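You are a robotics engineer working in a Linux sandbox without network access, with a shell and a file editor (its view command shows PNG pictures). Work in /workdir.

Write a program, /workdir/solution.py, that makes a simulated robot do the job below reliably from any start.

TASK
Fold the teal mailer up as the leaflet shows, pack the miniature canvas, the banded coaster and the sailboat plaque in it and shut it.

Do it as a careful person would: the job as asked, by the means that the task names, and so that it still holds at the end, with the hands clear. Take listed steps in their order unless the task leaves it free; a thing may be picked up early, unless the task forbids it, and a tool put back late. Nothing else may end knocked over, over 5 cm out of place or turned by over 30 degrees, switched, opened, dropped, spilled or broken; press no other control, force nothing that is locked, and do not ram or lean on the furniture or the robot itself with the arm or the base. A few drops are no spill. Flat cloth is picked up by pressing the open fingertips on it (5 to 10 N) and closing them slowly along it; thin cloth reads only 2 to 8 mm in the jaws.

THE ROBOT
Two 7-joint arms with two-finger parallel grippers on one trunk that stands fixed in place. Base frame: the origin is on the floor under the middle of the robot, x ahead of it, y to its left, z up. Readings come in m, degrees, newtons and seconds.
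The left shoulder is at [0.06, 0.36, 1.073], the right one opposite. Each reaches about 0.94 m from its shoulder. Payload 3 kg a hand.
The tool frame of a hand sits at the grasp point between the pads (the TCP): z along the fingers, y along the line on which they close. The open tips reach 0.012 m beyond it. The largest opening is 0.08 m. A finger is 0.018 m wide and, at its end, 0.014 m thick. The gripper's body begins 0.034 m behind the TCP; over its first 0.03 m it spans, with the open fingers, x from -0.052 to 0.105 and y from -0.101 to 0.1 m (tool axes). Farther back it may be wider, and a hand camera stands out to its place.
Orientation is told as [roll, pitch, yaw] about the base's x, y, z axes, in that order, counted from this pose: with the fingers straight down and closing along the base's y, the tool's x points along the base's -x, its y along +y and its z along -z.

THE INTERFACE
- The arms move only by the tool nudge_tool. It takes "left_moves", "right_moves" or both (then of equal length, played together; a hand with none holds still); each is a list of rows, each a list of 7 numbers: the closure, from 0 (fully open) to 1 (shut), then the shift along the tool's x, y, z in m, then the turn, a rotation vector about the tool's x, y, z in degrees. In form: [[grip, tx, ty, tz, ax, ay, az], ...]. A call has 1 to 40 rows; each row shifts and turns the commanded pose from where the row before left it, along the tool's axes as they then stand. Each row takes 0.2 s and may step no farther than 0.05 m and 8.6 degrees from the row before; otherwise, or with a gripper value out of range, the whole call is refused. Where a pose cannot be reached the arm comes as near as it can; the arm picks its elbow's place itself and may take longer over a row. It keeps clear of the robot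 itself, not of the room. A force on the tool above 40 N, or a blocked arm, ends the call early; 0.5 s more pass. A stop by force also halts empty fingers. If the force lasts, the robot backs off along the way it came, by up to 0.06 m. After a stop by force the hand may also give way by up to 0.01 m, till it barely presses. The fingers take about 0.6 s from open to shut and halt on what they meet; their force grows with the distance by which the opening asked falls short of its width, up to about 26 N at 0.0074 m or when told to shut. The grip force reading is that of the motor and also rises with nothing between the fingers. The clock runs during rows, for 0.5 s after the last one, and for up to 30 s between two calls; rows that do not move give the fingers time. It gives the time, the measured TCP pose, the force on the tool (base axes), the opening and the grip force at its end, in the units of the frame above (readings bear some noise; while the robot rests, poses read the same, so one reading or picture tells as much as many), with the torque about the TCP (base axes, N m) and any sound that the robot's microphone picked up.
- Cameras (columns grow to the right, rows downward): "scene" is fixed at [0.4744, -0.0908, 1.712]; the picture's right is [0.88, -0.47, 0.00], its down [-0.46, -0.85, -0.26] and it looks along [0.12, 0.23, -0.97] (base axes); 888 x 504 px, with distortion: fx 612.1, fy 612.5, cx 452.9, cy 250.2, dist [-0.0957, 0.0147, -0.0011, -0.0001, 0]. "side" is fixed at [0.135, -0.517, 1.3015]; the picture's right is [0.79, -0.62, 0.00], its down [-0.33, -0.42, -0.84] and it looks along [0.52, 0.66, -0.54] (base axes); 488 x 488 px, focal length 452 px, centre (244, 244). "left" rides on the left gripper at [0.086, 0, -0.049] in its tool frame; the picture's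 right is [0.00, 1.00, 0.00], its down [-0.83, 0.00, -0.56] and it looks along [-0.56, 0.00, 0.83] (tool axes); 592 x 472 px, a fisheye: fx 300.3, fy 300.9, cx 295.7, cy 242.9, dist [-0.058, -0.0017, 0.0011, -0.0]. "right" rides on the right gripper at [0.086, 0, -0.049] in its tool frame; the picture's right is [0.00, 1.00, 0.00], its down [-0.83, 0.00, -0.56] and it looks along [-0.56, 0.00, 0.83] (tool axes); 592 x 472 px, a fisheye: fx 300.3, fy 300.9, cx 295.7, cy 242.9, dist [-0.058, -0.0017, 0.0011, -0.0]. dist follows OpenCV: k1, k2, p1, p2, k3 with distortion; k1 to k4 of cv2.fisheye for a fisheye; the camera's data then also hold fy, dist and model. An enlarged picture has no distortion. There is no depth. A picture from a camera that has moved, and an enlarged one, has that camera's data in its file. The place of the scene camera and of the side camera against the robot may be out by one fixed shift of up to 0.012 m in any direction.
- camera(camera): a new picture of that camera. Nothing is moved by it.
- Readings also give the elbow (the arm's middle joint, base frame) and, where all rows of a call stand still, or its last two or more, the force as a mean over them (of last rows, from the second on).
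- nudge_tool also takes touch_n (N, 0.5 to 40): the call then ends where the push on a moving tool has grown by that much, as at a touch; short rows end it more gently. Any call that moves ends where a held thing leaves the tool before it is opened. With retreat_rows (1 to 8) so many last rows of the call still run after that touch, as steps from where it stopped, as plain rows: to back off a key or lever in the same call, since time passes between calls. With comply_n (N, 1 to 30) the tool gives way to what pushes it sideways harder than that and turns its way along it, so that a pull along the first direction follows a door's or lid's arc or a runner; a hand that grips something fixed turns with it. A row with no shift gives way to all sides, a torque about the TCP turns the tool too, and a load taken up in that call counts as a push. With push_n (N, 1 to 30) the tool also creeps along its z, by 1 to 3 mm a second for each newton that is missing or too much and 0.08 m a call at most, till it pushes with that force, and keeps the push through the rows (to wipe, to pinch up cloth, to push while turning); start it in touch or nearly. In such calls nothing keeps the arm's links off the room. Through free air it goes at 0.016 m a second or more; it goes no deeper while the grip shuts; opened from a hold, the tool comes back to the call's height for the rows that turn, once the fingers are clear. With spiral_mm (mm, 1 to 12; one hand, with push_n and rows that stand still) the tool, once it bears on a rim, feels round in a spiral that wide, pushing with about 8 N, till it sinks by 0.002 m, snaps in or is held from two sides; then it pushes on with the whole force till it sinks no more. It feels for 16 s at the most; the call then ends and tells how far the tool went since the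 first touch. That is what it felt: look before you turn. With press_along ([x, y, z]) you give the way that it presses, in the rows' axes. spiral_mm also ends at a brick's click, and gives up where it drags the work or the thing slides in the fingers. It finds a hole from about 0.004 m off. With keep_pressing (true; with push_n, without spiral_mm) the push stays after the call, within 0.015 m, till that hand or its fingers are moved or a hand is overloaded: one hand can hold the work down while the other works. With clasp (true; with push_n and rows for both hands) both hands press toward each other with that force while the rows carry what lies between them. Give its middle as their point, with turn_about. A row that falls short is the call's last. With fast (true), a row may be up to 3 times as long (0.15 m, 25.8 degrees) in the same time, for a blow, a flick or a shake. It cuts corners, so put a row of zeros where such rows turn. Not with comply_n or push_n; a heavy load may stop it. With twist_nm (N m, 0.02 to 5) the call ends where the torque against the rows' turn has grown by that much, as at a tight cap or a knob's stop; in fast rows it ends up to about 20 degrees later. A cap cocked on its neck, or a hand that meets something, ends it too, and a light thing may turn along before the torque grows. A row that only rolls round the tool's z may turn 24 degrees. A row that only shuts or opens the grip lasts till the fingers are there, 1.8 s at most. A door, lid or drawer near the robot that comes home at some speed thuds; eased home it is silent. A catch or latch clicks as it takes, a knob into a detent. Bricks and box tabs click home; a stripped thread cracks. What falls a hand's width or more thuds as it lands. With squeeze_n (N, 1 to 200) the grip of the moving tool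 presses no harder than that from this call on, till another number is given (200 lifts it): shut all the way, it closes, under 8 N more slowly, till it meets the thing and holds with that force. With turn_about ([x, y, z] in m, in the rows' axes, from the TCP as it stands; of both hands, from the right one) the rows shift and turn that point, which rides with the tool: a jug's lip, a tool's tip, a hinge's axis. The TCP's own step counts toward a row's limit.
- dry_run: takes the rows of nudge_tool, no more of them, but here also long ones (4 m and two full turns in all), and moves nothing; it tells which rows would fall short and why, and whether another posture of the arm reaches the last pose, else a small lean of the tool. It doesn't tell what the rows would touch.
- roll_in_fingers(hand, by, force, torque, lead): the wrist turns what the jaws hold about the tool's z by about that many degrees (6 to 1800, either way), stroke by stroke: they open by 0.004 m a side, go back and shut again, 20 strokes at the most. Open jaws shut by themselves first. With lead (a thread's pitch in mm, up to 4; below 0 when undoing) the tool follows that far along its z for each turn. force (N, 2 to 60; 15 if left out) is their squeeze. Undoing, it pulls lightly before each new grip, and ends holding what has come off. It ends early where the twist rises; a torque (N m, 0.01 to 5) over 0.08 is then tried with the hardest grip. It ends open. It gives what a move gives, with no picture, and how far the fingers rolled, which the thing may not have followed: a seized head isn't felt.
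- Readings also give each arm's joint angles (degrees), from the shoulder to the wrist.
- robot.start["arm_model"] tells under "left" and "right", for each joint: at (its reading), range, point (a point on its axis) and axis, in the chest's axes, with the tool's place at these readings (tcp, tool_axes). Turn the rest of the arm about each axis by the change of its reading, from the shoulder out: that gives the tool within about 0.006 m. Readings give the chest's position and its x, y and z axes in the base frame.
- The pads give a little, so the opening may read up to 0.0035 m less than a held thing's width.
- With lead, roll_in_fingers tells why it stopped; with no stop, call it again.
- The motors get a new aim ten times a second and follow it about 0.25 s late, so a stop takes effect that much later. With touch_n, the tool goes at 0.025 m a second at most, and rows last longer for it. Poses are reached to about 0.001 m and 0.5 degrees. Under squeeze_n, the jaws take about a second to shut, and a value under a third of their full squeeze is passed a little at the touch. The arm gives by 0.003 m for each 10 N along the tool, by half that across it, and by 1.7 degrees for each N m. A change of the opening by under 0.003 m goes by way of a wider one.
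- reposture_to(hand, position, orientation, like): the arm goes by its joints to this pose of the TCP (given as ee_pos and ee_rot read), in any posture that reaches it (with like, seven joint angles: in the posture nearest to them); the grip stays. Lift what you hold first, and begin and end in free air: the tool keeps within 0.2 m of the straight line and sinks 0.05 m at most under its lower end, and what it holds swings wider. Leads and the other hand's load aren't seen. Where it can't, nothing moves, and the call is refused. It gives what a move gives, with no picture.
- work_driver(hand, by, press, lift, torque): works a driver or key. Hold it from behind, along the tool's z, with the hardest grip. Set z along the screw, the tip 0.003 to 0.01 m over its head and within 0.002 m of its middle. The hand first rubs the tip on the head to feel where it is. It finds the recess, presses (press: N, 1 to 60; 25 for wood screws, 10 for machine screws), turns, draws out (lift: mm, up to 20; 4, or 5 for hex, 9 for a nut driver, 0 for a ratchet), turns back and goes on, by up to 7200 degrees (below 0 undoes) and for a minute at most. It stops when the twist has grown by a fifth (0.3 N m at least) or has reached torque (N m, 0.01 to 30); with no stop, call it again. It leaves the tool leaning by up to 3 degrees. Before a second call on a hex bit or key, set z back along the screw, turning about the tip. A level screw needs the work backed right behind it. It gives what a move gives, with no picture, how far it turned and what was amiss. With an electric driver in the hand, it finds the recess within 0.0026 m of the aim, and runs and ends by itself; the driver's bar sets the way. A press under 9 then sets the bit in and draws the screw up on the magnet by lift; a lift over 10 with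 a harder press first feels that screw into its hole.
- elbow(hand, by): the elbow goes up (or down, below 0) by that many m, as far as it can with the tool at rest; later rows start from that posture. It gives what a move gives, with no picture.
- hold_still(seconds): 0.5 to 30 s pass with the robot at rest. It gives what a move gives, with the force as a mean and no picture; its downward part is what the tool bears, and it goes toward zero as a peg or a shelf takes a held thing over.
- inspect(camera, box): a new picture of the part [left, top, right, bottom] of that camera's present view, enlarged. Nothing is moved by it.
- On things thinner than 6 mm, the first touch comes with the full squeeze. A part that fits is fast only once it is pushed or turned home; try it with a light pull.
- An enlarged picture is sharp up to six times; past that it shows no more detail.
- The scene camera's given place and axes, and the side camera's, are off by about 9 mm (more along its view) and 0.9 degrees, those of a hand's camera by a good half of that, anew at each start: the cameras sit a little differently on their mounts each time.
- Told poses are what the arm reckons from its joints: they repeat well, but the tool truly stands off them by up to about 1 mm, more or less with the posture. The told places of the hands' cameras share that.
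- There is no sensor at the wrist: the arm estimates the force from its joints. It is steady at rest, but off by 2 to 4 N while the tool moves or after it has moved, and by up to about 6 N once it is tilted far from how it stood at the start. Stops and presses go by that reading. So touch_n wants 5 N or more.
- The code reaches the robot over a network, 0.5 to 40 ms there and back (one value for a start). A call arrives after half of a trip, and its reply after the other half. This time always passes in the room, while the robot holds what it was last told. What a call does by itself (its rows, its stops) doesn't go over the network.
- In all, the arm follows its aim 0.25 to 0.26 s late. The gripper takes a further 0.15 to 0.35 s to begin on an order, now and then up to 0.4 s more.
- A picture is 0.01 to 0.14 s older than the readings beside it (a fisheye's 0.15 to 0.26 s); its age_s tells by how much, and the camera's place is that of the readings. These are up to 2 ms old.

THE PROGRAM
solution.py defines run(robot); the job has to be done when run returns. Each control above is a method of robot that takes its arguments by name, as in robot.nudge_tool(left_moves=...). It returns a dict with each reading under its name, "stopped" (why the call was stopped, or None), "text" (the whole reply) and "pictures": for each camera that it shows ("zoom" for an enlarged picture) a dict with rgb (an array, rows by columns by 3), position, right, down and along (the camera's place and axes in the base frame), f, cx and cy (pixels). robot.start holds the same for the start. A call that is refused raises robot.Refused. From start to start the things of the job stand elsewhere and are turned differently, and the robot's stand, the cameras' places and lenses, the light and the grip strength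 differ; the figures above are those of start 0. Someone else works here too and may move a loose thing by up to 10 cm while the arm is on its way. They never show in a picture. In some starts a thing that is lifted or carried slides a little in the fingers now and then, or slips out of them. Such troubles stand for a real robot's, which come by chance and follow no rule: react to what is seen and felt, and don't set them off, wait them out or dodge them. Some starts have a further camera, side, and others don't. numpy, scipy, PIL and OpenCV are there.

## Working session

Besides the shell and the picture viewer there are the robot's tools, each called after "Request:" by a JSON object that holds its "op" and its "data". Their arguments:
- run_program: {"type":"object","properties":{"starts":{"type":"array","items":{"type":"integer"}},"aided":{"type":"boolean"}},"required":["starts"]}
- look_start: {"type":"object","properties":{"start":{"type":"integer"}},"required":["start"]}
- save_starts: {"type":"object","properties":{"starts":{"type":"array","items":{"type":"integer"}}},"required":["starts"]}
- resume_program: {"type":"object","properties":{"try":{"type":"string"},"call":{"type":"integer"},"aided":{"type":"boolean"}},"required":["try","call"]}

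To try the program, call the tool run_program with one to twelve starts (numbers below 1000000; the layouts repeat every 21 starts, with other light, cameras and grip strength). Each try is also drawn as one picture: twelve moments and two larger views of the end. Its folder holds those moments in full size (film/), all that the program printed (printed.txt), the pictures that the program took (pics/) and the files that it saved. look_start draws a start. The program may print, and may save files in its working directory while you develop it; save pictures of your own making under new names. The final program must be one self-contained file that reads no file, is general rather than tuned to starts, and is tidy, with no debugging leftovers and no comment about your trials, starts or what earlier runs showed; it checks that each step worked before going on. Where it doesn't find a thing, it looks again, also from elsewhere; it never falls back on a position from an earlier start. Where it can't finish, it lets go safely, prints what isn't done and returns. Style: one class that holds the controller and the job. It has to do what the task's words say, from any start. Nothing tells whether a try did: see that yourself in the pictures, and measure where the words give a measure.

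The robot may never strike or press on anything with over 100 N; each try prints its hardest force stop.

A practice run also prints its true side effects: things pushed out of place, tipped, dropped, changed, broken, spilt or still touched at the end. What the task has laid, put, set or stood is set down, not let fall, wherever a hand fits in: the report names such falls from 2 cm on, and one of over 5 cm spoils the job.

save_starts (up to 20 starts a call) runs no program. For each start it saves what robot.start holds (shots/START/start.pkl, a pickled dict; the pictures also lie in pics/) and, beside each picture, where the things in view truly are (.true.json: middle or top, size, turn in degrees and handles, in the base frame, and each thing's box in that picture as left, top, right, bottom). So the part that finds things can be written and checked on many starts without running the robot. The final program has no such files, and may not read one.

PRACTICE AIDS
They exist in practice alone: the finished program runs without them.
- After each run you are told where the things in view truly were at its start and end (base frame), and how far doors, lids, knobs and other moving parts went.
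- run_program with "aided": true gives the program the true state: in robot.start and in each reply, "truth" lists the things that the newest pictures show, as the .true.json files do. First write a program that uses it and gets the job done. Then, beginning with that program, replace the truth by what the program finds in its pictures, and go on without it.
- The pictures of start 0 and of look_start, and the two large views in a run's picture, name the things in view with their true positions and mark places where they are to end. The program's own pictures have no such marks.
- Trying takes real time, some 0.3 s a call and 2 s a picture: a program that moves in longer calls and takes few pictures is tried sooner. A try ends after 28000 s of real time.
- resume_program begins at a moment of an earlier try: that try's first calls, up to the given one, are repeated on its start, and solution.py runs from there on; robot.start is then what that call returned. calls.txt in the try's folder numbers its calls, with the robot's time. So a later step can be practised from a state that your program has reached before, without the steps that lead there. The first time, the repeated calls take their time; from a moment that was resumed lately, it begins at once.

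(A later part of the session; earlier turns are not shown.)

```bash
cd /workdir; cat src/h_walls.py src/i_sides.py
```

```text
    # ------------------------------------------------------------------ front wall, back wall and ears

    def wall_push(self, angle, y, lean, gap, radius):
        """The lead hand's near fingertip on the outside of the front wall, when that is folded by angle."""
        k = self.lead
        x, z = vec(-56.5, 1.5) + radius * unit(180 - angle) + 1.5 * unit(270 - angle)
        return self.pose((x, y * k, z), -90 * k, (lean[0], lean[1] * k), gap, (0, -k * gap / 2, TIP))

    def wall_grip(self, k, lean=0, gap=0, radius=46, y=58):
        """Hand k's fingers about the front wall, which leans in by lean."""
        x, z = vec(-56.5, 1.5) + radius * unit(90 - lean)
        return self.pose((x, y * k, z), -90 * k, (lean, 15 * k), gap, (0, 0, 0))

    def take_wall(self, k):
        """Pinches the front wall and sets it upright."""
        lean = self.state['front'] - 90
        self.pinch(k, [self.wall_grip(k, lean, 50, 115), self.wall_grip(k, lean, 50)])
        self.move({k: self.wall_grip(k)}, 60)

    def let_go_wall(self, k):
        self.move({k: [self.wall_grip(k, -3, 40)] * 2 + [self.wall_grip(k, -3, 40, 78, 64), self.wall_grip(k, -3, 40, 125, 130)]})

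    def slide_by_wall(self, k, place):
        """Slides the mailer, held by its front wall, to a place."""
        way = []
        for x, y, yaw in np.linspace(self.place(), place, 6)[1:]:
            self.state.update(x=x, y=y, yaw=yaw)
            way.append(self.wall_grip(k))
        self.move({k: way}, 70, 20)

    def hold_down(self, k, force):
        """Presses on side k's inner wall, which lies flat."""
        pose = self.pose((0, 178 * k, CARD), -90 * k, (0, 15 * k), 80, (9, 0, TIP))
        self.move({k: self.raised(pose, 60)})
        self.press(k, pose, force)

    def raise_front(self):
        """Hooks the overhanging front wall with a pad and overfolds it, while the other hand holds the blank."""
        def edge(angle, out=0, up=0):
            x, z = vec(-54.5 - out + 3.5 * max(0, 1 - angle / 70), up - 6.5) + 58 * unit(180 - angle) + 1.5 * unit(270 - angle)
            return self.pose((x, 45 * k, z), -90 * k, (-14, k * angle / 20), 80, (0, -40 * k, TIP))

        def push(angle):
            return self.wall_push(angle, 45, (-14, 5), 80, 48)

        k = self.lead
        hold = self.pose((94, -68 * k, CARD), 90 * k, (0, -22 * k), 80, (9, 0, TIP))
        self.move({-k: self.raised(hold, 110), k: self.viewpoint(k)})
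        self.move({-k: self.raised(hold, 40)})
        self.press(-k, hold, 19)
        self.look([k], {'front': (0,)})
        for _ in range(3):
            start = self.state['front'] if self.state['front'] > 8 else 0
            self.move({k: [edge(start, 15, 80), edge(start, 15, 12)]})
            self.move({k: edge(start, 13)}, 30)
            self.move({k: edge(start)}, 20)
            way = [self.where(k) + edge(start + 10) - edge(start)] + [edge(a) for a in np.arange(start + 20, 101, 10)]
            self.move({k: way + [push(a) for a in (115, 130, 140, 146)]}, 60)
            self.wait(5)
            self.move({k: [push(a) for a in (120, 100, 80, 60)] + [self.raised(push(60), 50)]}, 120)
            self.look([k], {'front': (80, 50, 25, 0)})
            if self.state['front'] > 65:
                return
        raise RuntimeError('the front wall did not stay up')

    def raise_back(self):
        """Pins the lid to the table and swings the floor over it, which creases the back wall."""
        def swung(angle, lean, radius):
            x, z = vec(113.1, 0) + radius * unit(180 - angle)
            return self.wall_grip(k, lean) + vec(*(spin(self.state['yaw']) @ (x, 0, z)), 0, 0, 0, 0)

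        k = self.lead
        self.take_wall(k)
        self.lift(-k, 90)
        self.slide_by_wall(k, self.pinned)
        pin = self.pose((196, -98 * k, CARD), 175 * k, (8, -12 * k), 0, (9, 14 * k, TIP))
        self.move({-k: [self.pose((170, -130 * k, 100), 135 * k, (5, -15 * k)), self.raised(pin, 50)]})
        self.press(-k, pin, 16)
        self.move({k: [swung(a, max(0, 0.15 * (a - 70)), 114) for a in range(10, 141, 10)]}, 80)
        self.wait(5)
        self.move({k: [swung(a, 0.15 * (a - 70), 114) for a in range(130, 89, -10)]}, 100)
        self.move({-k: [self.raised(self.where(-k), 10), self.pose((215, -140 * k, 70), 175 * k, (8, -12 * k)),
                        self.pose((190, -290 * k, 200), 130 * k, (0, -10 * k))]})
        self.move({k: [swung(a, -a * (90 - a) / 90, 115) for a in range(80, -1, -10)]}, 80)
        self.rest(-k)
        self.slide_by_wall(k, self.bench)
        self.look([-k], {'front': (90,), 'back': (67, 45, 0), 'lid': (0, 20)})
        if self.state['back'] < 50:
            raise RuntimeError('the back wall did not stay up')

    def crease_front(self):
        """Presses the front wall, which was bent back as a handle, down once more."""
        def push(angle, radius=48):
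            return self.wall_push(angle, -22, (-22, 8), 50, radius)

        k = self.lead
        self.hold_down(-k, 21)
        self.move({k: [self.wall_grip(k, -22), self.wall_grip(k, -22, 50)]})
        self.move({k: [self.raised(push(25, 52), 8), push(40, 52)]})
        self.move({k: [push(a, 54 - 0.06 * a) for a in (60, 75, 90, 105, 120, 132, 142)]}, 100)
        inward = self.axes(self.where(k)).T @ spin(self.state['yaw']) @ (0.5, 0, -0.87)
        self.stay(k, 5, push_n=10, press_along=inward.tolist())
        self.move({k: [push(a) for a in (130, 110, 90, 70)] + [self.raised(push(70), 60)]}, 120)
        self.stay(-k, 1.2, push_n=16, keep_pressing=True, press_along=self.downward(-k))
        self.look([k], {'front': (83, 55)})
        if self.state['front'] < 68:
            raise RuntimeError('the front wall did not stay up')

    def ear_axes(self, wall, k, angle):
        """An ear's corner at the floor, and the ways up its crease, along it and out of its outer face."""
        end, (cos, sin) = 1 if wall == 'back' else -1, unit(self.state[wall])
        inward, side = vec(-end * sin, 0, cos), vec(0, k, 0)
        along, out = np.array([unit(angle), unit(angle - 90)]) @ [side, inward]
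        return vec(56.5 * end, 90 * k, 1.5), vec(end * cos, 0, sin), along, out

    def push_back_ear(self, k):
        """One finger pushes the ear round from behind, past the lid's wing."""
        def push(angle, yaw, x, y, away=0, lifted=0):
            corner, up, along, out = self.ear_axes('back', k, angle)
            bulk = abs(self.axes(vec(0, 0, 0, yaw * k, x, y * k)).T @ out) @ (9, 7, 4)
            return self.pose(corner + 37 * up + (42 - 0.06 * angle) * along + (1.5 + away + bulk) * out,
                             yaw * k, (x, y * k), 60, (0, 37 * k, TIP - 4 + lifted))

        way = ((0, -72, -7, 30), (25, -65, -7, 32), (50, -50, -10, 32), (75, -42, -8, 28), (100, -30, -10, 22), (118, -24, -12, 18))
        self.move({k: [push(*way[0], 10, lifted) for lifted in (70, 0)]})
        self.move({k: [push(*step) for step in way]}, 60)
        self.wait(3)
        self.move({k: [push(*step) for step in way[4:1:-1]] + [push(*way[2], 0, 60)]}, 100)

    def twist_front_ear(self, k):
        """The fingers pinch the ear and twist it round: a push would only tilt the wall."""
        def grip(angle, gap=0, height=44):
            pose = self.pose(corner + height * up + 32 * along, -90 * k, (self.state['front'] - 90, 0), gap, (0, 0, 0))
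            return self.turned(pose, corner, -k * angle * up)

        corner, up, along, _ = self.ear_axes('front', k, 0)
        start = self.state.get(('front ear', k), 0)
        self.pinch(k, [grip(start, 40, 110), grip(start, 40)])
        self.move({k: [grip(angle) for angle in np.linspace(start, 114, 8)]}, 60)
        self.wait(3)
        self.move({k: [grip(angle) for angle in (100, 85, 68)]}, 60)
        self.move({k: [grip(68, 30)] * 4 + [grip(68, 30, 110)]})

    def fold_ear(self, wall, k):
        for _ in range(3):
            (self.push_back_ear if wall == 'back' else self.twist_front_ear)(k)
            self.look([k], {(f'{wall} ear', k): (67, 35, 0)}, 3, x=-30 if wall == 'back' else 30)
            if self.state[f'{wall} ear', k] > 52:
                return
        raise RuntimeError(f'a {wall} ear did not stay folded')

    def fold_ears(self):
        for k in (self.lead, -self.lead):
            if k != self.lead:
                self.look([k, -k])
                self.hold_down(-k, 16)
                self.look([k], drift=3)
            self.fold_ear('back', k)
            self.fold_ear('front', k)
            self.lift(-k, 80)
        self.look([1, -1])

    # ------------------------------------------------------------------ side walls

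    def rolled(self, pose, k, angle):
        """The pose carried along as side k of the mailer is tipped up."""
        return self.turned(pose, (0, -93 * k, 0), (angle * k, 0, 0))

    def flap_grip(self, k, outer, inner, gap=0, out=0):
        """Hand k's fingers about the end of the inner wall; outer and inner are the two walls' slopes."""
        y, z = vec(93.3, 1.5) + 58 * unit(outer) + 6.8 * unit((outer + inner) / 2) + (48 + out) * unit(inner)
        return self.pose((0, y * k, z), 0, (0, (90 - inner) * k), gap, (0, 0, 0))

    def raise_side(self, k):
        """The other hand tips the mailer, so that hand k can pinch side k's flap and carry it upright."""
        start = max(self.state.get(('outer', k), 0), 0)
        tip = np.clip(24 - start, 0, 16)
        hold = self.wall_grip(-k)
        near, at = [self.rolled(self.flap_grip(k, start, start + max(tip, 6), 60, out), k, tip) for out in (45, 0)]
        self.move({k: self.raised(near, 30), -k: self.rolled(hold, k, tip)}, 120)
        self.move({k: near}, 80)
        self.move({k: at}, 80)
        self.pinch(k, [at])
        steps = [step for step in ((15, 38, 9), (30, 55, 0), (50, 72, 0), (70, 85, 0), (88, 92, 0)) if step[0] > start + 8]
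        self.move({k: [self.rolled(self.flap_grip(k, outer, inner), k, tip) for outer, inner, tip in steps],
                   -k: [self.rolled(hold, k, tip) for _, _, tip in steps]}, 60)
        self.wait(3)
        self.move({k: [self.flap_grip(k, 70, 75), self.flap_grip(k, 55, 58)]}, 60)
        self.move({k: self.flap_grip(k, 55, 58, 40)})
        self.move({k: self.flap_grip(k, 50, 55, 50, 45)}, 60)

    def roll_over(self, k):
        """One finger pushes the inner wall over the ears, the other one then holds the outer wall up."""
        def leading(y, z):
            return self.pose((0, y * k, z), 0, (-6, 30 * k), 40, (0, -34 * k, TIP))

        y, z = vec(93, 0) + 124 * unit(self.state['outer', k] - 16)
        self.move({k: [leading(y + 25, z + 50), leading(y + 5, z)]})
        self.move({k: [leading(y - 25, z), leading(165, 68), leading(130, 84), leading(95, 92), leading(68, 86),
                       leading(46, 76)]}, 60)
        self.move({k: self.outer_pad(k, 42, 9, 40)}, 30)

    def outer_pad(self, k, height, lean, gap):
        return self.pose((0, 95 * k, height), 0, (-5, lean * k), gap, (0, k * gap / 2, TIP))

    def hold_back_wall(self, k):
        """A fingertip on the top edge of side k's back ear draws the back wall upright and holds it."""
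        def ear_top(angle, up=0):
            corner, _, _, _ = self.ear_axes('back', k, 0)
            cos, sin = unit(self.state['back ear', k])
            x, z = 47.3 * unit(angle) + 41 * sin * unit(angle + 90)
            return self.pose(corner + (x, 41 * cos * k, z + up), 0, (-27, 22 * k))

        start = self.state['back']
        self.move({k: [ear_top(start, 50), ear_top(start, 8)]}, 100)
        if not self.move({k: ear_top(start, -8)}, 8, touch_n=5):
            raise RuntimeError('the finger missed the ear')
        touch = self.where(k) - ear_top(start)
        angles = [start] * 3 + list(np.linspace(start, 90, 6)[1:]) + [90] * 4
        self.move({k: [touch + ear_top(angle) for angle in angles]}, 25,
                  push_n=8, press_along=self.downward(k), keep_pressing=True)

    def latch(self, k):
        """Squeezes the doubled wall and presses it down with the palm till its tabs click into the slots."""
        self.stay(k, 1, 0, squeeze_n=200)
        self.stay(k, 1.2, squeeze_n=7)
        for force in (22, 26, 30):
            self.stay(k, 3, push_n=force)
            if 'click' in self.now['text']:
                break
        self.move({k: [self.opened(self.raised(self.where(k), 3), 30)] * 2}, squeeze_n=200)
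        self.lift(k, 70)

    def fold_side(self, k):
        def astride(height, gap):
            return self.pose((0, 90 * k, height), 0, (-3, 0), gap)

        first = ('outer', -k) not in self.state
        self.take_wall(-k)
        self.state.update({'front': 90, ('rim', k): 4, ('inner', k): 3})
        for _ in range(3):
            self.raise_side(k)
            self.move({k: self.viewpoint(k)})
            self.look([k], {('outer', k): (50, 25, 5)}, 4)
            if self.state['outer', k] > 37:
                break
        else:
            raise RuntimeError('a side wall did not stay up')
        self.roll_over(k)
        self.state.update({('outer', k): 88, ('rim', k): 70, ('inner', k): 75, ('front ear', k): 90, ('back ear', k): 90})
        if first:
            self.let_go_wall(-k)
            self.look([-k], {'back': (self.state['back'], 80), ('rim', k): (70,), ('inner', k): (75,)}, 4)
            self.hold_back_wall(-k)
        for pose in (self.outer_pad(k, 44, 4, 26), astride(44, 20), astride(24, 20)):
            self.move({k: pose}, 25)
        if first:
            self.stay(k, 1, 0)
            self.lift(-k, 60)
        else:
            self.let_go_wall(-k)
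        self.latch(k)
        self.state.update({'front': 87, 'back': 83, ('outer', k): 90, ('rim', k): 83, ('inner', k): 97})
        self.look([1, -1], {('outer', k): (90, 60), ('rim', k): (83, 55), ('inner', k): (97, 60)})
        if self.state['outer', k] < 84:
            raise RuntimeError('a side wall did not latch')
```

```bash
cd /workdir; cat src/j_pack.py src/k_lid.py src/z_run.py; cat dev.py stub.sh t.py
```

```text
    # ------------------------------------------------------------------ packing

    def shift_tray(self, place):
        k = 1
        self.rest(-k)
        self.travel(k, self.wall_grip(k, 0, 50, 115), 150)
        self.take_wall(k)
        self.slide_by_wall(k, place)
        self.let_go_wall(k)
        self.look([k], {'front': (88,)})

    def make_room(self):
        """Slides the tray away from the things on the table if the hand could not get at one of them."""
        grips = [self.grip_pose(name, place, 0) for name, place in self.things.items()]
        hands = np.vstack([self.spread(BODY, grip, grip[3]) for grip in grips])

        def cramp(places):
            inside = abs(hands - places[..., None, :] - (8, 0)) - (68, 131)
            return np.maximum(15 - inside.max(-1).min(-1), 0)

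        if cramp(self.place()[:2]) > 5:
            self.shift_tray(self.best_place(
                lambda p: 20 * cramp(p) + self.crowding(TRAY, p, 0) + self.overhang(TRAY, p, 0, 0)
                + 40 * self.stretch(-1, p + (10, 60)) + 40 * np.maximum(430 - p[..., 0], 0), self.place()))
            self.rest(1)

    def in_tray(self, name):
        """Where a thing lies on the tray's floor, as the right hand's camera sees it; None if it does not."""
        for x, y in ((-5, 0), (10, -30), (10, 30)):
            self.move({-1: self.pose((x, y, 125), 0, (-8, 0), 80)})
            place = self.find_thing(name, self.snap('right'), self.world((0, 0, 0)), 70, CARD, TEAL)
            if place is not None and (abs(self.local((*place[:2], TABLE))[:2]) < (50, 80)).all():
                return self.local((*place[:2], TABLE))[:2]
        return None

    def stow(self, name):
        """Carries the held thing low round the tray and sets it in. The hand leans so that its body clears the walls."""
        (x, y), width = SPOTS[name], THINGS[name][GRIP_TURN[name] == 0]
        k, here = np.sign(y), self.where(-1)
        start = self.local(here[:3])
        way = [self.pose((-20, -190, 29), 0), self.pose((-20, -160, 72), 0)]
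        if start[0] > -20:
            aside = self.over(self.world((start[0], min(start[1], -255), 0)), 29, here[3], gap=0)
            way = [aside, self.pose((-20, -255, 29), 0)] + way
        if not self.carry(name, way[:-1]):
            return False
        held = self.find_thing(name, self.snap('right'), self.where(-1), 20, 26)
        if held is not None:
            x -= np.clip(self.local((*held[:2], TABLE))[0] + 20, -8, 12)

        def spot(height, lean=12, inward=0, gap=0):
            return self.pose((x, y - inward * k, height), 0, (0, -lean * k), gap, (0, 0, TIP + 3))

        way = [way[-1], self.pose((min(x, 0), y, 72), 0)]
        if not (self.carry(name, way) and self.carry(name, [spot(60, 6, 3), spot(30, 12, 3)], 60)):
            return False
        self.set_down(name, spot(3.5 + width / 2 * np.sin(np.radians(12))), width + 8)
        self.move({-1: [spot(30, 12, 4, width + 8), spot(75, 6, 6, width + 8)]})
        return True

    def push_coaster(self, place):
        """Pushes the coaster to the back wall, which the hand's body keeps it from being set down at."""
        def behind(x, height):
            return self.pose((x, place[1], height), 0, (0, 12))

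        x = max(place[0] - 42, -42)
        self.move({-1: [behind(x, 85), behind(x, 40), behind(x, 12)]}, 100)
        self.move({-1: behind(-11, 12)}, 40)
        self.move({-1: [behind(-18, 14), behind(-18, 85)]})

    def pack(self, name):
        for _ in range(4):
            self.make_room()
            if not self.pick(name):
                continue
            if not self.stow(name):
                self.things[name][:2] = self.where(-1)[:2]
                self.stay(-1, 0.8, 60)
                self.lift(-1, 100)
                if abs(self.local(self.where(-1)[:3])[1]) > 170:
                    continue
            place = self.in_tray(name)
            if place is not None:
                if name == 'coaster' and place[0] < 21:
                    self.push_coaster(place)
                del self.things[name]
                return
        raise RuntimeError(f'the {name} could not be packed')

    def pack_all(self):
        self.rest(1, -1)
        pictures = self.snap('scene')
        for name, last in self.things.items():
            place = self.find_thing(name, pictures, last)
            self.things[name] = last if place is None else place
        for name in THINGS:
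            self.pack(name)
            self.measure(['right', 'scene'], drift=3)

    # ------------------------------------------------------------------ the lid

    def tilt(self):
        """How far the lid leans over the tray."""
        return self.state['back'] + self.state['lid'] - 90

    def on_lid(self, tilt, up, ahead, y=0, back=None):
        """The point that lies up along the lid, at this tilt, and ahead of its inner face."""
        x, z = vec(56.6, 1.5) + 58 * unit(back or self.state['back']) + up * unit(90 + tilt) + ahead * unit(180 + tilt)
        return vec(x, y, z)

    def both(self, way, speed=180):
        self.move({k: way(k) for k in HAND}, speed)

    def bend_wings(self):
        """Both hands pinch the wings and start their creases."""
        def grip(k, angle, gap=0, out=0):
            pose = self.pose(self.on_lid(tilt, 74, 0, 114 * k), -90 * k, (0, 35 * k), gap, (0, 0, out))
            pose = self.turned(pose, self.on_lid(tilt, 74, 0, 82 * k), (0, 0, angle * k))
            return self.turned(pose, self.on_lid(tilt, 74, 0), (0, -tilt, 0))

        tilt = self.tilt()
        self.both(lambda k: [grip(k, 0, 50, 70), grip(k, 0, 50)])
        self.both(lambda k: grip(k, 0))
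        self.both(lambda k: [grip(k, angle) for angle in (15, 30, 42, 52)], 60)
        self.both(lambda k: [grip(k, 38), grip(k, 24)], 60)
        self.both(lambda k: [grip(k, 24, 30), grip(k, 24, 30, 45)], 60)

    def astride_lid(self, k, tilt, y, ahead, gap):
        """Hand k comes from the side, with its front pad this far ahead of the lid."""
        return self.pose(self.on_lid(tilt, 70, ahead - gap / 2, y * k), -90 * k, (0, 68 * k), gap)

    def let_go_wing(self, k, tilt):
        self.stay(k, 1.2, 76)
        self.move({k: [self.astride_lid(k, tilt, y, 62, 76) for y in (56, 130)]}, 60)

    def clamp_wings(self, tilt):
        """The front fingers sweep the wings in; both hands then clamp them flat on the lid, which sets them square."""
        self.both(lambda k: [self.astride_lid(k, tilt, 150, 9, 58)] * 2)
        for step in ((130, 10, 58), (118, 25, 58), (102, 35, 58), (86, 37, 58), (71, 35, 58), (70, 27, 38), (60, 28, 34), (50, 27, 30)):
            self.both(lambda k: self.astride_lid(k, tilt, *step), 50)
        self.both(lambda k: [self.opened(self.astride_lid(k, tilt, 50, 4.5, 6), 0)] * 8, 50)

    def astride_tuck(self, tilt, tuck, back=None):
        """The left hand's fingertips on the outside of lid and tuck flap, either side of their crease."""
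        lean, down, along = 20 - 0.6 * tilt, -unit(90 + tilt), unit(90 + tilt + tuck)
        corner = self.on_lid(tilt, 109.4, 0, 0, back)[::2] - 1.5 * (down + along) / abs(np.linalg.det([down, along]))
        on_tuck, on_lid = np.linalg.solve(np.c_[along, -down], 40 * unit(180 - lean))
        x, z = corner + (on_tuck * along + on_lid * down) / 2
        return self.pose((x, 0, z), -90, (lean, 0), 40)

    def fold_tuck(self, tilt):
        """The left hand sweeps the tuck flap over, no farther than need be: its spring holds the lid shut."""
        def sweep(angle, radius, edge):
            up, ahead = radius * unit(angle) + 1.5 * unit(angle - 90)
            return self.pose(self.on_lid(tilt, 109.4 + up, ahead), -90, (15, 0), 40, (0, -20 - edge, TIP))

        self.move({1: [self.pose((40, 190, 210), -90, (0, 45), 40), self.pose((85, 110, 255), -90, (10, 15), 40),
                       self.raised(sweep(-15, 46, 14), 35), sweep(-12, 44, 14)]})
        self.move({1: [sweep(*step) for step in ((10, 44, 14), (35, 45, 14), (55, 45, 14), (75, 46, 14), (90, 35, 0), (100, 38, 0))]}, 60)
        self.move({1: self.astride_tuck(tilt, 106)}, 30)

    def lower_lid(self):
        """Carries lid and tuck flap down into the tray and presses the lid home."""
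        def pressing(tilt, lean):
            return self.pose(self.on_lid(tilt, 74, -1.5, 0, 88), -90, (lean, 0), 60, (0, 30, TIP))

        for steps in (((10, 106), (20, 106), (30, 106), (42, 106)), ((52, 108),), ((58, 110), (64, 111), (71, 107))):
            self.measure(['right', 'scene'], {'lid': (self.state['lid'],), 'tuck': (106,)})
            self.move({1: [self.astride_tuck(tilt, tuck, 88) for tilt, tuck in steps]}, 50)
            self.state.update(back=89, lid=steps[-1][0])
        self.move({1: [pressing(73, -8), pressing(80, 3), pressing(85, 8)]}, 30)
        self.move({1: pressing(95, 8)}, 10, touch_n=15)
        self.wait(3)
        self.lift(1, 70)

    def shut(self):
        place = self.best_place(lambda p: self.crowding(TRAY, p, 0) + self.overhang(TRAY, p, 0, 8), vec(490, 70))
        if np.linalg.norm((self.place() - place) * (1, 1, 8)) > 65:
            self.shift_tray(place)
        self.look([1, -1], height=220)
        self.bend_wings()
        self.look([1, -1], {('wing', k): (23,) for k in HAND}, height=220)
        tilt = self.tilt()
        self.clamp_wings(tilt)
        self.let_go_wing(1, tilt)
        self.state.update({('wing', 1): 93, ('wing', -1): 172})
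        self.look([1], {'lid': (self.state['lid'] + 4,)}, height=220)
        tilt = self.tilt()
        self.fold_tuck(tilt)
        self.let_go_wing(-1, tilt)
        self.move({-1: self.pose((0, -240, 170), 90, (0, -35), 76)})
        self.state['wing', -1] = 98
        self.lower_lid()
        self.state.update({'back': 90, 'tuck': 88, ('wing', 1): 95, ('wing', -1): 95})
        self.look([1, -1], {'lid': (90, 75, 55, 30)}, 15)
        if self.tilt() < 86:
            raise RuntimeError('the lid did not stay shut')

    # ------------------------------------------------------------------ the job

    def withdraw(self):
        """Sets down whatever is still held, lets go and takes both hands up."""
        for k in HAND:
            with contextlib.suppress(Blocked, self.robot.Refused):
                here = self.where(k)
                if self.gap[k] == 0 and self.reading(k, 'opening') > 0.04:
                    self.move({k: self.raised(here, TABLE + TIP - here[2])}, 15, touch_n=6)
                self.stay(k, 1, min(self.reading(k, 'opening') * 1000 + 20, 80), squeeze_n=200)
            with contextlib.suppress(Blocked, self.robot.Refused):
                self.lift(k, max(TABLE + 180 - self.where(k)[2], 10))
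        with contextlib.suppress(Blocked, self.robot.Refused):
            self.rest(1, -1)

    def do(self):
        steps = {
            'find the blank and the things': self.survey,
            'clear the way': self.clear_way,
            'slide the blank to the edge': self.slide_to_brink,
            'raise the front wall': self.raise_front,
            'raise the back wall': self.raise_back,
            'set the front crease': self.crease_front,
            'fold the ears': self.fold_ears,
            'fold the right side': lambda: self.fold_side(-1),
            'fold the left side': lambda: self.fold_side(1),
            'pack the things': self.pack_all,
            'shut the lid': self.shut,
        }
        for number, step in enumerate(steps.values()):
            try:
                step()
            except (RuntimeError, self.robot.Refused) as error:
                print(f"Stopped: {error}. Not done: {', '.join(list(steps)[number:])}.")
                break
        else:
            print('The mailer is folded, packed and shut.')
        self.withdraw()


def run(robot):
    MailerJob(robot).do()
"""dev harness: logs, truth comparison, checkpoints"""
import pickle,time,traceback,sys
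sys.path.insert(0,'/workdir')
import build
exec(compile(build.source(),'/workdir/all.py','exec'))
np.set_printoptions(precision=1,suppress=True,linewidth=200)
from lib import SHORT
CODE={'front':'F','back':'B','lid':'lid','tuck':'tuck'}
class Proxy:
    def __init__(s,r): s.r=r; s.n=0; s.th={}; s.fresh=set(); s.start=r.start; s.Refused=r.Refused; s.note(r.start)
    def note(s,r):
        for t in r.get('truth',[]): s.th[t['name']]=t; s.fresh.add(t['name'])
        return r
    def __getattr__(s,name):
        def call(**kw): s.n+=1; return s.note(getattr(s.r,name)(**kw))
        return call
class Dev(MailerJob):
    looks=0
    def log(s,*a): print(f"[{s.now['t']:.0f} #{s.robot.n}]",*a,file=open('log.txt','a'))
    def truth(s):
        th=s.robot.th; out={}
        if 'teal mailer' in s.robot.fresh:
            m=th['teal mailer']; out=dict(x=m['centre'][0]*1000,y=m['centre'][1]*1000,yaw=wrap(m['yaw']+90))
        for k,v in SHORT.items():
            if 'teal mailer '+k in s.robot.fresh: out[KEY[v]]=th['teal mailer '+k]['now']
        return out
    def move(s,ways,*a,**kw):
        f=sys._getframe(1); names=[]
        while f and len(names)<2:
            if f.f_code.co_name not in ('move','<dictcomp>'): names.append(f.f_code.co_name)
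            f=f.f_back
        try: return super().move(ways,*a,**kw)
        finally:
            o=''
            for k in ways:
                p=s.where(k); o+=f" |{HAND[k][0].upper()} {s.local(p[:3]+s.axes(p)@vec(0,0,TIP)).round().astype(int)} F{(spin(-s.state['yaw'])@s.reading(k,'wrist_force')).round().astype(int)} op{s.reading(k,'opening')*1000:.1f} q{s.reading(k,'joint angles').round().astype(int)}"
            ex=[l.replace('the force on the tool','F').replace(', approached as far as the arm can','')[:130 if 'reach' in l else 60] for l in s.now['text'].split('\n') if not l.startswith(('t:','left_','right_','chest','stops so far','left joints','right joints'))]
            s.log('  '+'<'.join(names),' '.join(o.split()),*ex)
            if s.trace:
                s.robot.fresh=set(); keep=s.now
                for c in s.trace.split(): s.robot.camera(camera=c)
                tr=s.truth(); s.log('     TRUE',*[f"{NAME.get(n,n)}={v:.0f}" for n,v in tr.items() if NAME.get(n,n) in s.show.split()],*[f"{n[-6:]}{(spin(-tr['yaw'])@(vec(*s.robot.th[n]['centre'])*1000-vec(tr['x'],tr['y'],740))).round().astype(int)}" for n in s.robot.fresh if n[-6:] in('plaque','canvas','oaster') and 'x' in tr])
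    trace=''; show='x y yaw B lid tuck wL wR'
    def snap(s,*c):
        s.robot.fresh=set(); s.last=super().snap(*c); return s.last
    cheat=False
    def measure(s,cameras,expected=None,drift=6):
        prior=dict(s.state); t=time.time(); ok=super().measure(cameras,expected,drift); tr=s.truth(); st=s.state
        f=sys._getframe(1); who=f.f_back.f_code.co_name if f.f_code.co_name=='look' else f.f_code.co_name
        raw=[{k:v for k,v in p.items() if k not in ('smooth','teal','contrast','valid','clear')} for p in s.last]
        pickle.dump(dict(pictures=raw,prior=prior,expected=expected,drift=drift,fit=st,truth=tr,mounts=s.mounts,who=who),open(f'look{s.robot.n:04d}.pkl','wb'))
        s.log('FIT',who,ok,' '.join(f"{NAME.get(n,n)}={st[n]:.0f}"+(f"({wrap(st[n]-tr[n]):+.0f})" if n in tr and abs(wrap(st[n]-tr[n]))>1.5 else '') for n in st if n in ('x','y','yaw') or n in (expected or {}) or abs(st[n]-prior[n])>2.5 or n in tr and abs(st[n]-tr[n])>2.5))
        if s.cheat and tr: s.state={**prior,**st,**{n:v for n,v in tr.items() if n in st or n in (expected or {})}}; return True
        return ok
    def find_thing(s,name,*a,**kw):
        p=super().find_thing(name,*a,**kw); tr=[v for k,v in s.robot.th.items() if k.endswith(name)]
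        s.log('THING',name,round(s.score,2),p,wrap(p-vec(tr[0]['centre'][0]*1000,tr[0]['centre'][1]*1000,tr[0]['yaw'])) if tr and p is not None else ''); return p
    def plan_places(s):
        super().plan_places(); s.log('PLAN',s.place(),s.brink,s.pinned,s.bench)
    def save(s,name):
        d={k:v for k,v in s.__dict__.items() if k not in ('robot','now','last')}; pickle.dump(d,open(f'ck_{name}.pkl','wb')); s.log('CHECKPOINT',name,s.robot.n,{NAME.get(k,k):round(v) for k,v in s.truth().items()})
KEY={'F':'front','B':'back','lid':'lid','tuck':'tuck'}
for k,c in ((1,'L'),(-1,'R')): KEY.update({c+'o':('outer',k),c+'t':('rim',k),c+'i':('inner',k),'e'+c+'F':('front ear',k),'e'+c+'B':('back ear',k),'w'+c:('wing',k)})
NAME={v:k for k,v in KEY.items()}
def runner(steps,ck=None):
    def run(robot):
        s=Dev(Proxy(robot))
        if ck:
            import glob
            found=[(abs(int(m[1])-robot.start['t']),f[:-7]+'ck_'+m[3]+'.pkl',int(m[2])) for pat in ck.split() for f in glob.glob(f'/workdir/runs/{pat}*/log.txt') for m in re.finditer(r'\[(\d+) #(\d+)\] CHECKPOINT (\w+)',open(f).read())]
            dt,path,s.robot.n=min(found); print('resumed',path[14:],round(dt,1)); s.__dict__.update(pickle.load(open(path,'rb')))
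        try:
            for st in steps:
                eval('s.'+st+('' if '(' in st else '()')) if isinstance(st,str) else st(s)
                if isinstance(st,str): s.save(re.sub(r'\W+','',st.replace('-','m')))
            print('OK',round(s.now['t']))
        except Exception as e:
            s.log(traceback.format_exc()); print('FAILED',st,round(s.now['t']),repr(e)[:200])
    return run
ALL=['survey','clear_way','slide_to_brink','raise_front','raise_back','crease_front','fold_ears','fold_side(-1)','fold_side(1)','pack_all','shut','withdraw']
#!/bin/bash
# stub.sh "steps" [ck patterns]
cat > /workdir/solution.py <<F
import sys; sys.path.insert(0,'/workdir'); import dev
run=dev.runner($1,'$2')
F
import pickle,json,types,dev,sys
from dev import *
ims=[]
for n in map(int,sys.argv[1:]):
    st=pickle.load(open(f'shots/{n}/start.pkl','rb')); s=MailerJob(types.SimpleNamespace(start=st))
    P=[s.prepared(c,st['pictures'][c]) for c in ('left','right','scene')]; th={}
    import glob
    for f in glob.glob(f'shots/{n}/pics/*.true.json'):
        j=json.load(open(f)); th.update({t['name']:t for t in (j if isinstance(j,list) else j.get('things',j.get('truth')))})
    s.state,sc=s.find_blank(P); s.state,_=s.fit(P,s.state,dict(x=15,y=15,yaw=5),True); o=f'{n} {sc:.2f}'
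    for nme in THINGS:
        tr=[v for k,v in th.items() if k.endswith(nme)]; p=s.find_thing(nme,P[1:]); 
        if tr: s.things[nme]=t=vec(tr[0]['centre'][0]*1000,tr[0]['centre'][1]*1000,tr[0]['yaw'])
        o+=f" {s.score:.2f}:{np.linalg.norm((p-t)[:2]):.0f}" if p is not None and tr else f' {s.score:.2f}:-'
    s.map_table(P); im=s.table_map(P[-1],'smooth').astype(np.uint8).copy(); im[s.room==0]//=np.array([1,4,4],np.uint8)
    pl=np.stack(np.meshgrid(*map(np.arange,MAP_CELLS)),-1)*CELL+MAP_CORNER; im[abs(s.support(pl))<1.5]=(0,255,0)
    s.plan_places(); path=s.slide_path(s.brink); names,ap=s.in_the_way(); print(o,s.brink.round(),s.pinned,s.bench,names)
    for nme in names: s.things[nme]=p=s.parking(nme,ap); cv2.polylines(im,[np.round(s.cells(s.spread(mirrored([(-THINGS[nme][0]/2,THINGS[nme][1]/2),(THINGS[nme][0]/2,THINGS[nme][1]/2)]),p,p[2]))).astype(np.int32)],True,(0,0,0),2)
    for o,p,c in [(FLAT,p,(255,255,255)) for p in path[::6]]+[(FLAT,s.brink,(255,255,0)),(FLAT,s.pinned,(255,0,255)),(WALLED,s.bench,(0,0,255))]:
        cv2.polylines(im,[np.round(s.cells(s.spread(o,p,p[2]))).astype(np.int32)],True,c,1)
    ims.append(im.transpose(1,0,2)[::-1,::-1][20:,:440])
cv2.imwrite('v/a.png',np.vstack([np.hstack(ims[:3]),np.hstack(ims[3:6])])[...,::-1])
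```

```bash
cd /workdir; ls runs | tail -12; grep -v THING runs/*_start3*/log.txt 2>/dev/null | tail -30 | cut -c1-220; python3 t.py 1 3 4 6 7 9
```

```text
104_start15
105_start15
106_start15
107_start15
108_start1
108_start3
108_start4
108_start6
108_start7
108_start9
109_start6
110_start9
[58 #25]   slide_to_brink<<module> |L [-69 20 6] F[ 4 -3 10] op79.9 q[ 28 35 8 119 -10 43 -4]
[58 #26]   lift<slide_to_brink |L [-69 21 10] F[ 1 -1 0] op79.9 q[ 28 34 8 119 -9 43 -5]
[59 #27]   lift<slide_to_brink |L [-69 21 46] F[-1 -1 1] op79.9 q[ 28 29 9 120 -8 47 -5]
[62 #28]   travel<see_blank |L [175 -62 229] F[-1 -2 0] op79.9 q[ 10 -21 -7 155 14 46 -77]
[67 #32]   travel<slide_to_brink |L [ 0 -114 31] F[ 1 -1 0] op79.9 q[ 24 33 8 116 0 46 16]
[68 #33]   press<slide_to_brink |L [ 1 -113 10] F[ 1 -1 3] op79.9 q[ 24 36 8 116 -1 44 16]
[71 #34]   press<slide_to_brink |L [ 1 -114 5] F[1 0 3] op79.9 q[ 24 37 8 116 -1 43 16] stopped in row 9 (left hand): F changed by as much as was as
[72 #35]   stay<press |L [ 1 -114 5] F[ 2 3 10] op79.9 q[ 24 37 8 116 -1 43 16]
[80 #36]   slide_to_brink<<module> |L [-73 -55 5] F[2 0 9] op79.9 q[ 31 34 14 122 -28 41 -20]
[81 #37]   lift<slide_to_brink |L [-74 -54 10] F[0 0 0] op79.9 q[ 31 33 14 122 -27 42 -21]
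[81 #38]   lift<slide_to_brink |L [-73 -56 45] F[-1 1 0] op79.9 q[ 29 28 16 124 -24 45 -23]
[84 #39]   travel<see_blank |L [191 15 231] F[0 0 0] op79.9 q[ 10 -22 -2 156 16 44 -73]
[88 #43]   rest<slide_to_brink |L [359 200 279] F[ 2 1 -1] op79.9 q[ -1 6 -12 117 13 61 -65]
[92 #44]   travel<slide_to_brink |R [ 0 -132 30] F[ 1 -1 -2] op79.9 q[ 27 31 18 124 -42 39 -40]
[93 #45]   press<slide_to_brink |R [ 1 -130 11] F[0 1 0] op79.9 q[ 28 34 16 122 -43 37 -38]
[96 #46]   press<slide_to_brink |R [ 1 -131 5] F[-2 -1 -1] op79.9 q[ 28 35 16 122 -44 37 -38] stopped in row 9 (right hand): F changed by as much as was a
[97 #47]   stay<press |R [ 1 -131 5] F[-5 -3 10] op79.5 q[ 28 35 16 122 -44 37 -38]
[101 #48]   slide_to_brink<<module> |R [ -59 -111 6] F[ 3 -4 10] op79.2 q[ 31 31 16 129 -33 37 -13]
[102 #49]   lift<slide_to_brink |R [ -61 -111 9] F[-1 0 -1] op79.9 q[ 32 30 16 130 -34 37 -12]
[102 #50]   lift<slide_to_brink |R [ -59 -111 46] F[ 0 1 -2] op79.9 q[ 30 25 19 131 -30 41 -16]
[105 #51]   travel<see_blank |R [-54 -86 230] F[-2 0 -1] op79.9 q[ 23 -7 25 142 19 36 -36]
[106 #54] Traceback (most recent call last):
  File "/workdir/dev.py", line 74, in run
    eval('s.'+st+('' if '(' in st else '()')) if isinstance(st,str) else st(s)
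    ~~~~^^^^^^^^^^^^^^^^^^^^^^^^^^^^^^^^^^^^^
  File "<string>", line 1, in <module>
  File "/workdir/all.py", line 903, in slide_to_brink
  File "/workdir/all.py", line 744, in plan_stroke
RuntimeError: the blank lies out of reach

1 0.92 0.88:3 0.77:3 0.83:4 [369. 130.   0.] [370. 130.   0.] [520. 140.   0.] []
3 0.88 0.83:3 0.79:3 0.86:3 [416. 140.   0.] [420. 140.   0.] [530. 200.   0.] []
4 0.93 0.86:2 0.75:3 0.86:2 [366. 170.   0.] [370. 170.   0.] [520.  90.   0.] []
6 0.94 0.75:4 0.00:- 0.88:4 [414. 130.   0.] [420. 130.   0.] [560.  90.   0.] []
7 0.93 0.79:2 0.81:3 0.84:2 [366. 143.   0.] [370.  140.    0.5] [530. 120.   0.] ['coaster']
9 0.92 0.93:3 0.75:3 0.84:1 [366. 150.   0.] [370. 150.   0.] [540. 150.   0.] ['coaster']
```

```bash
cd /workdir; cat ed.py lg.sh
```

```text
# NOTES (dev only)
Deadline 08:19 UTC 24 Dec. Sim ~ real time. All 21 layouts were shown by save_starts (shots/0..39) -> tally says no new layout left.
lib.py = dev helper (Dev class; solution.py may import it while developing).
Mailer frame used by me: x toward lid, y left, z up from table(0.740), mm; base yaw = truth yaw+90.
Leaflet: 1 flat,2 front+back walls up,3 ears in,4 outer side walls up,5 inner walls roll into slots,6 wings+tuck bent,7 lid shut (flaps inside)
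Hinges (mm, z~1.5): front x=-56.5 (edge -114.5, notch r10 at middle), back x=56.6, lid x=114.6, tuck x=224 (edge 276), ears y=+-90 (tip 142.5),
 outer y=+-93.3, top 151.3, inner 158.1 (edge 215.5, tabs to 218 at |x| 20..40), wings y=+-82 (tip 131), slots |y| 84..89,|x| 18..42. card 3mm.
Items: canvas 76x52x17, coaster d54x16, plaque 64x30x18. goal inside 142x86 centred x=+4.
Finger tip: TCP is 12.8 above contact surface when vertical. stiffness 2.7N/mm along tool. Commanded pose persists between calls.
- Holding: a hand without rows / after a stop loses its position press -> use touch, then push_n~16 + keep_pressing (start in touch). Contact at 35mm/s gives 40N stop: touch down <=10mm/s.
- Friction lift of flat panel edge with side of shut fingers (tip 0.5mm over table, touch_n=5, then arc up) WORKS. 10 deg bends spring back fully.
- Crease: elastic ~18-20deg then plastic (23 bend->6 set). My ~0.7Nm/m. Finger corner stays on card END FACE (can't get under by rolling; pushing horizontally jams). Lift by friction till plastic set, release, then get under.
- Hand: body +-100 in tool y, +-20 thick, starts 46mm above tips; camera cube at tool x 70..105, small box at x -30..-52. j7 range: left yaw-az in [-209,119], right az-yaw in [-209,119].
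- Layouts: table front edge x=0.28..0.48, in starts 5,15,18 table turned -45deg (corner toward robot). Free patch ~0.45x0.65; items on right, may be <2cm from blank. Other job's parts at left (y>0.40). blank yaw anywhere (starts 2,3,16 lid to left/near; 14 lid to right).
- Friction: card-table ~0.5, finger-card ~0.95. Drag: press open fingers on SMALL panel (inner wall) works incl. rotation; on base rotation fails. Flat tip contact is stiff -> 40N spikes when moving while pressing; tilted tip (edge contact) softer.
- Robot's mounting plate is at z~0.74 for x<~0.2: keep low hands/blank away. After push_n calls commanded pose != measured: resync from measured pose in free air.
## PLAN (context 2)
Canonical: lid away from robot (frame yaw +-25), reposition by two-hand drag. Keep leaflet order.
1 front wall: holder on base, friction lift ~35, release, lift again, push to 112.
2 back wall: L pinches front wall and tips blank, R hooks under tuck side edge (lean out 50), L presses base, R to 78; L presses on side chain, R on to 108.
3 ears: holder on opposite side chain; fingertip push (back ears: forward-leaning rake). 4 side chain: holder pinches front wall (y=-+45), rolls blank, other hand hooks end edge.
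5 inner wall: open hand tool y across wall, inner finger pushes over, squeeze. 6 push lid back, pack (tool y along y). 7 wings by pinch, tuck, shut.
def sub(p,*pairs):
    p='/workdir/'+p; s=open(p).read()
    for a,b in pairs:
        assert a in s,(p,a); s=s.replace(a,b)
    open(p,'w').write(s)
def cut(p,a,b,new):
    p='/workdir/'+p; s=open(p).read(); i=s.index(a); j=s.index(b,i+1) if b else len(s); open(p,'w').write(s[:i]+new+s[j:])
#!/bin/bash
# lg.sh RUN [n]: fits and stops, then the last n lines
f=/workdir/runs/$1/log.txt; grep -E "FIT|PLAN|limit|reach|blocked" $f | grep -v "^ " | sed 's/ q\[[^]]*\]//g' | tail -${3:-100} | cut -c1-230; echo ...; grep "^\[" $f | tail -${2:-0} | cut -c1-230
```

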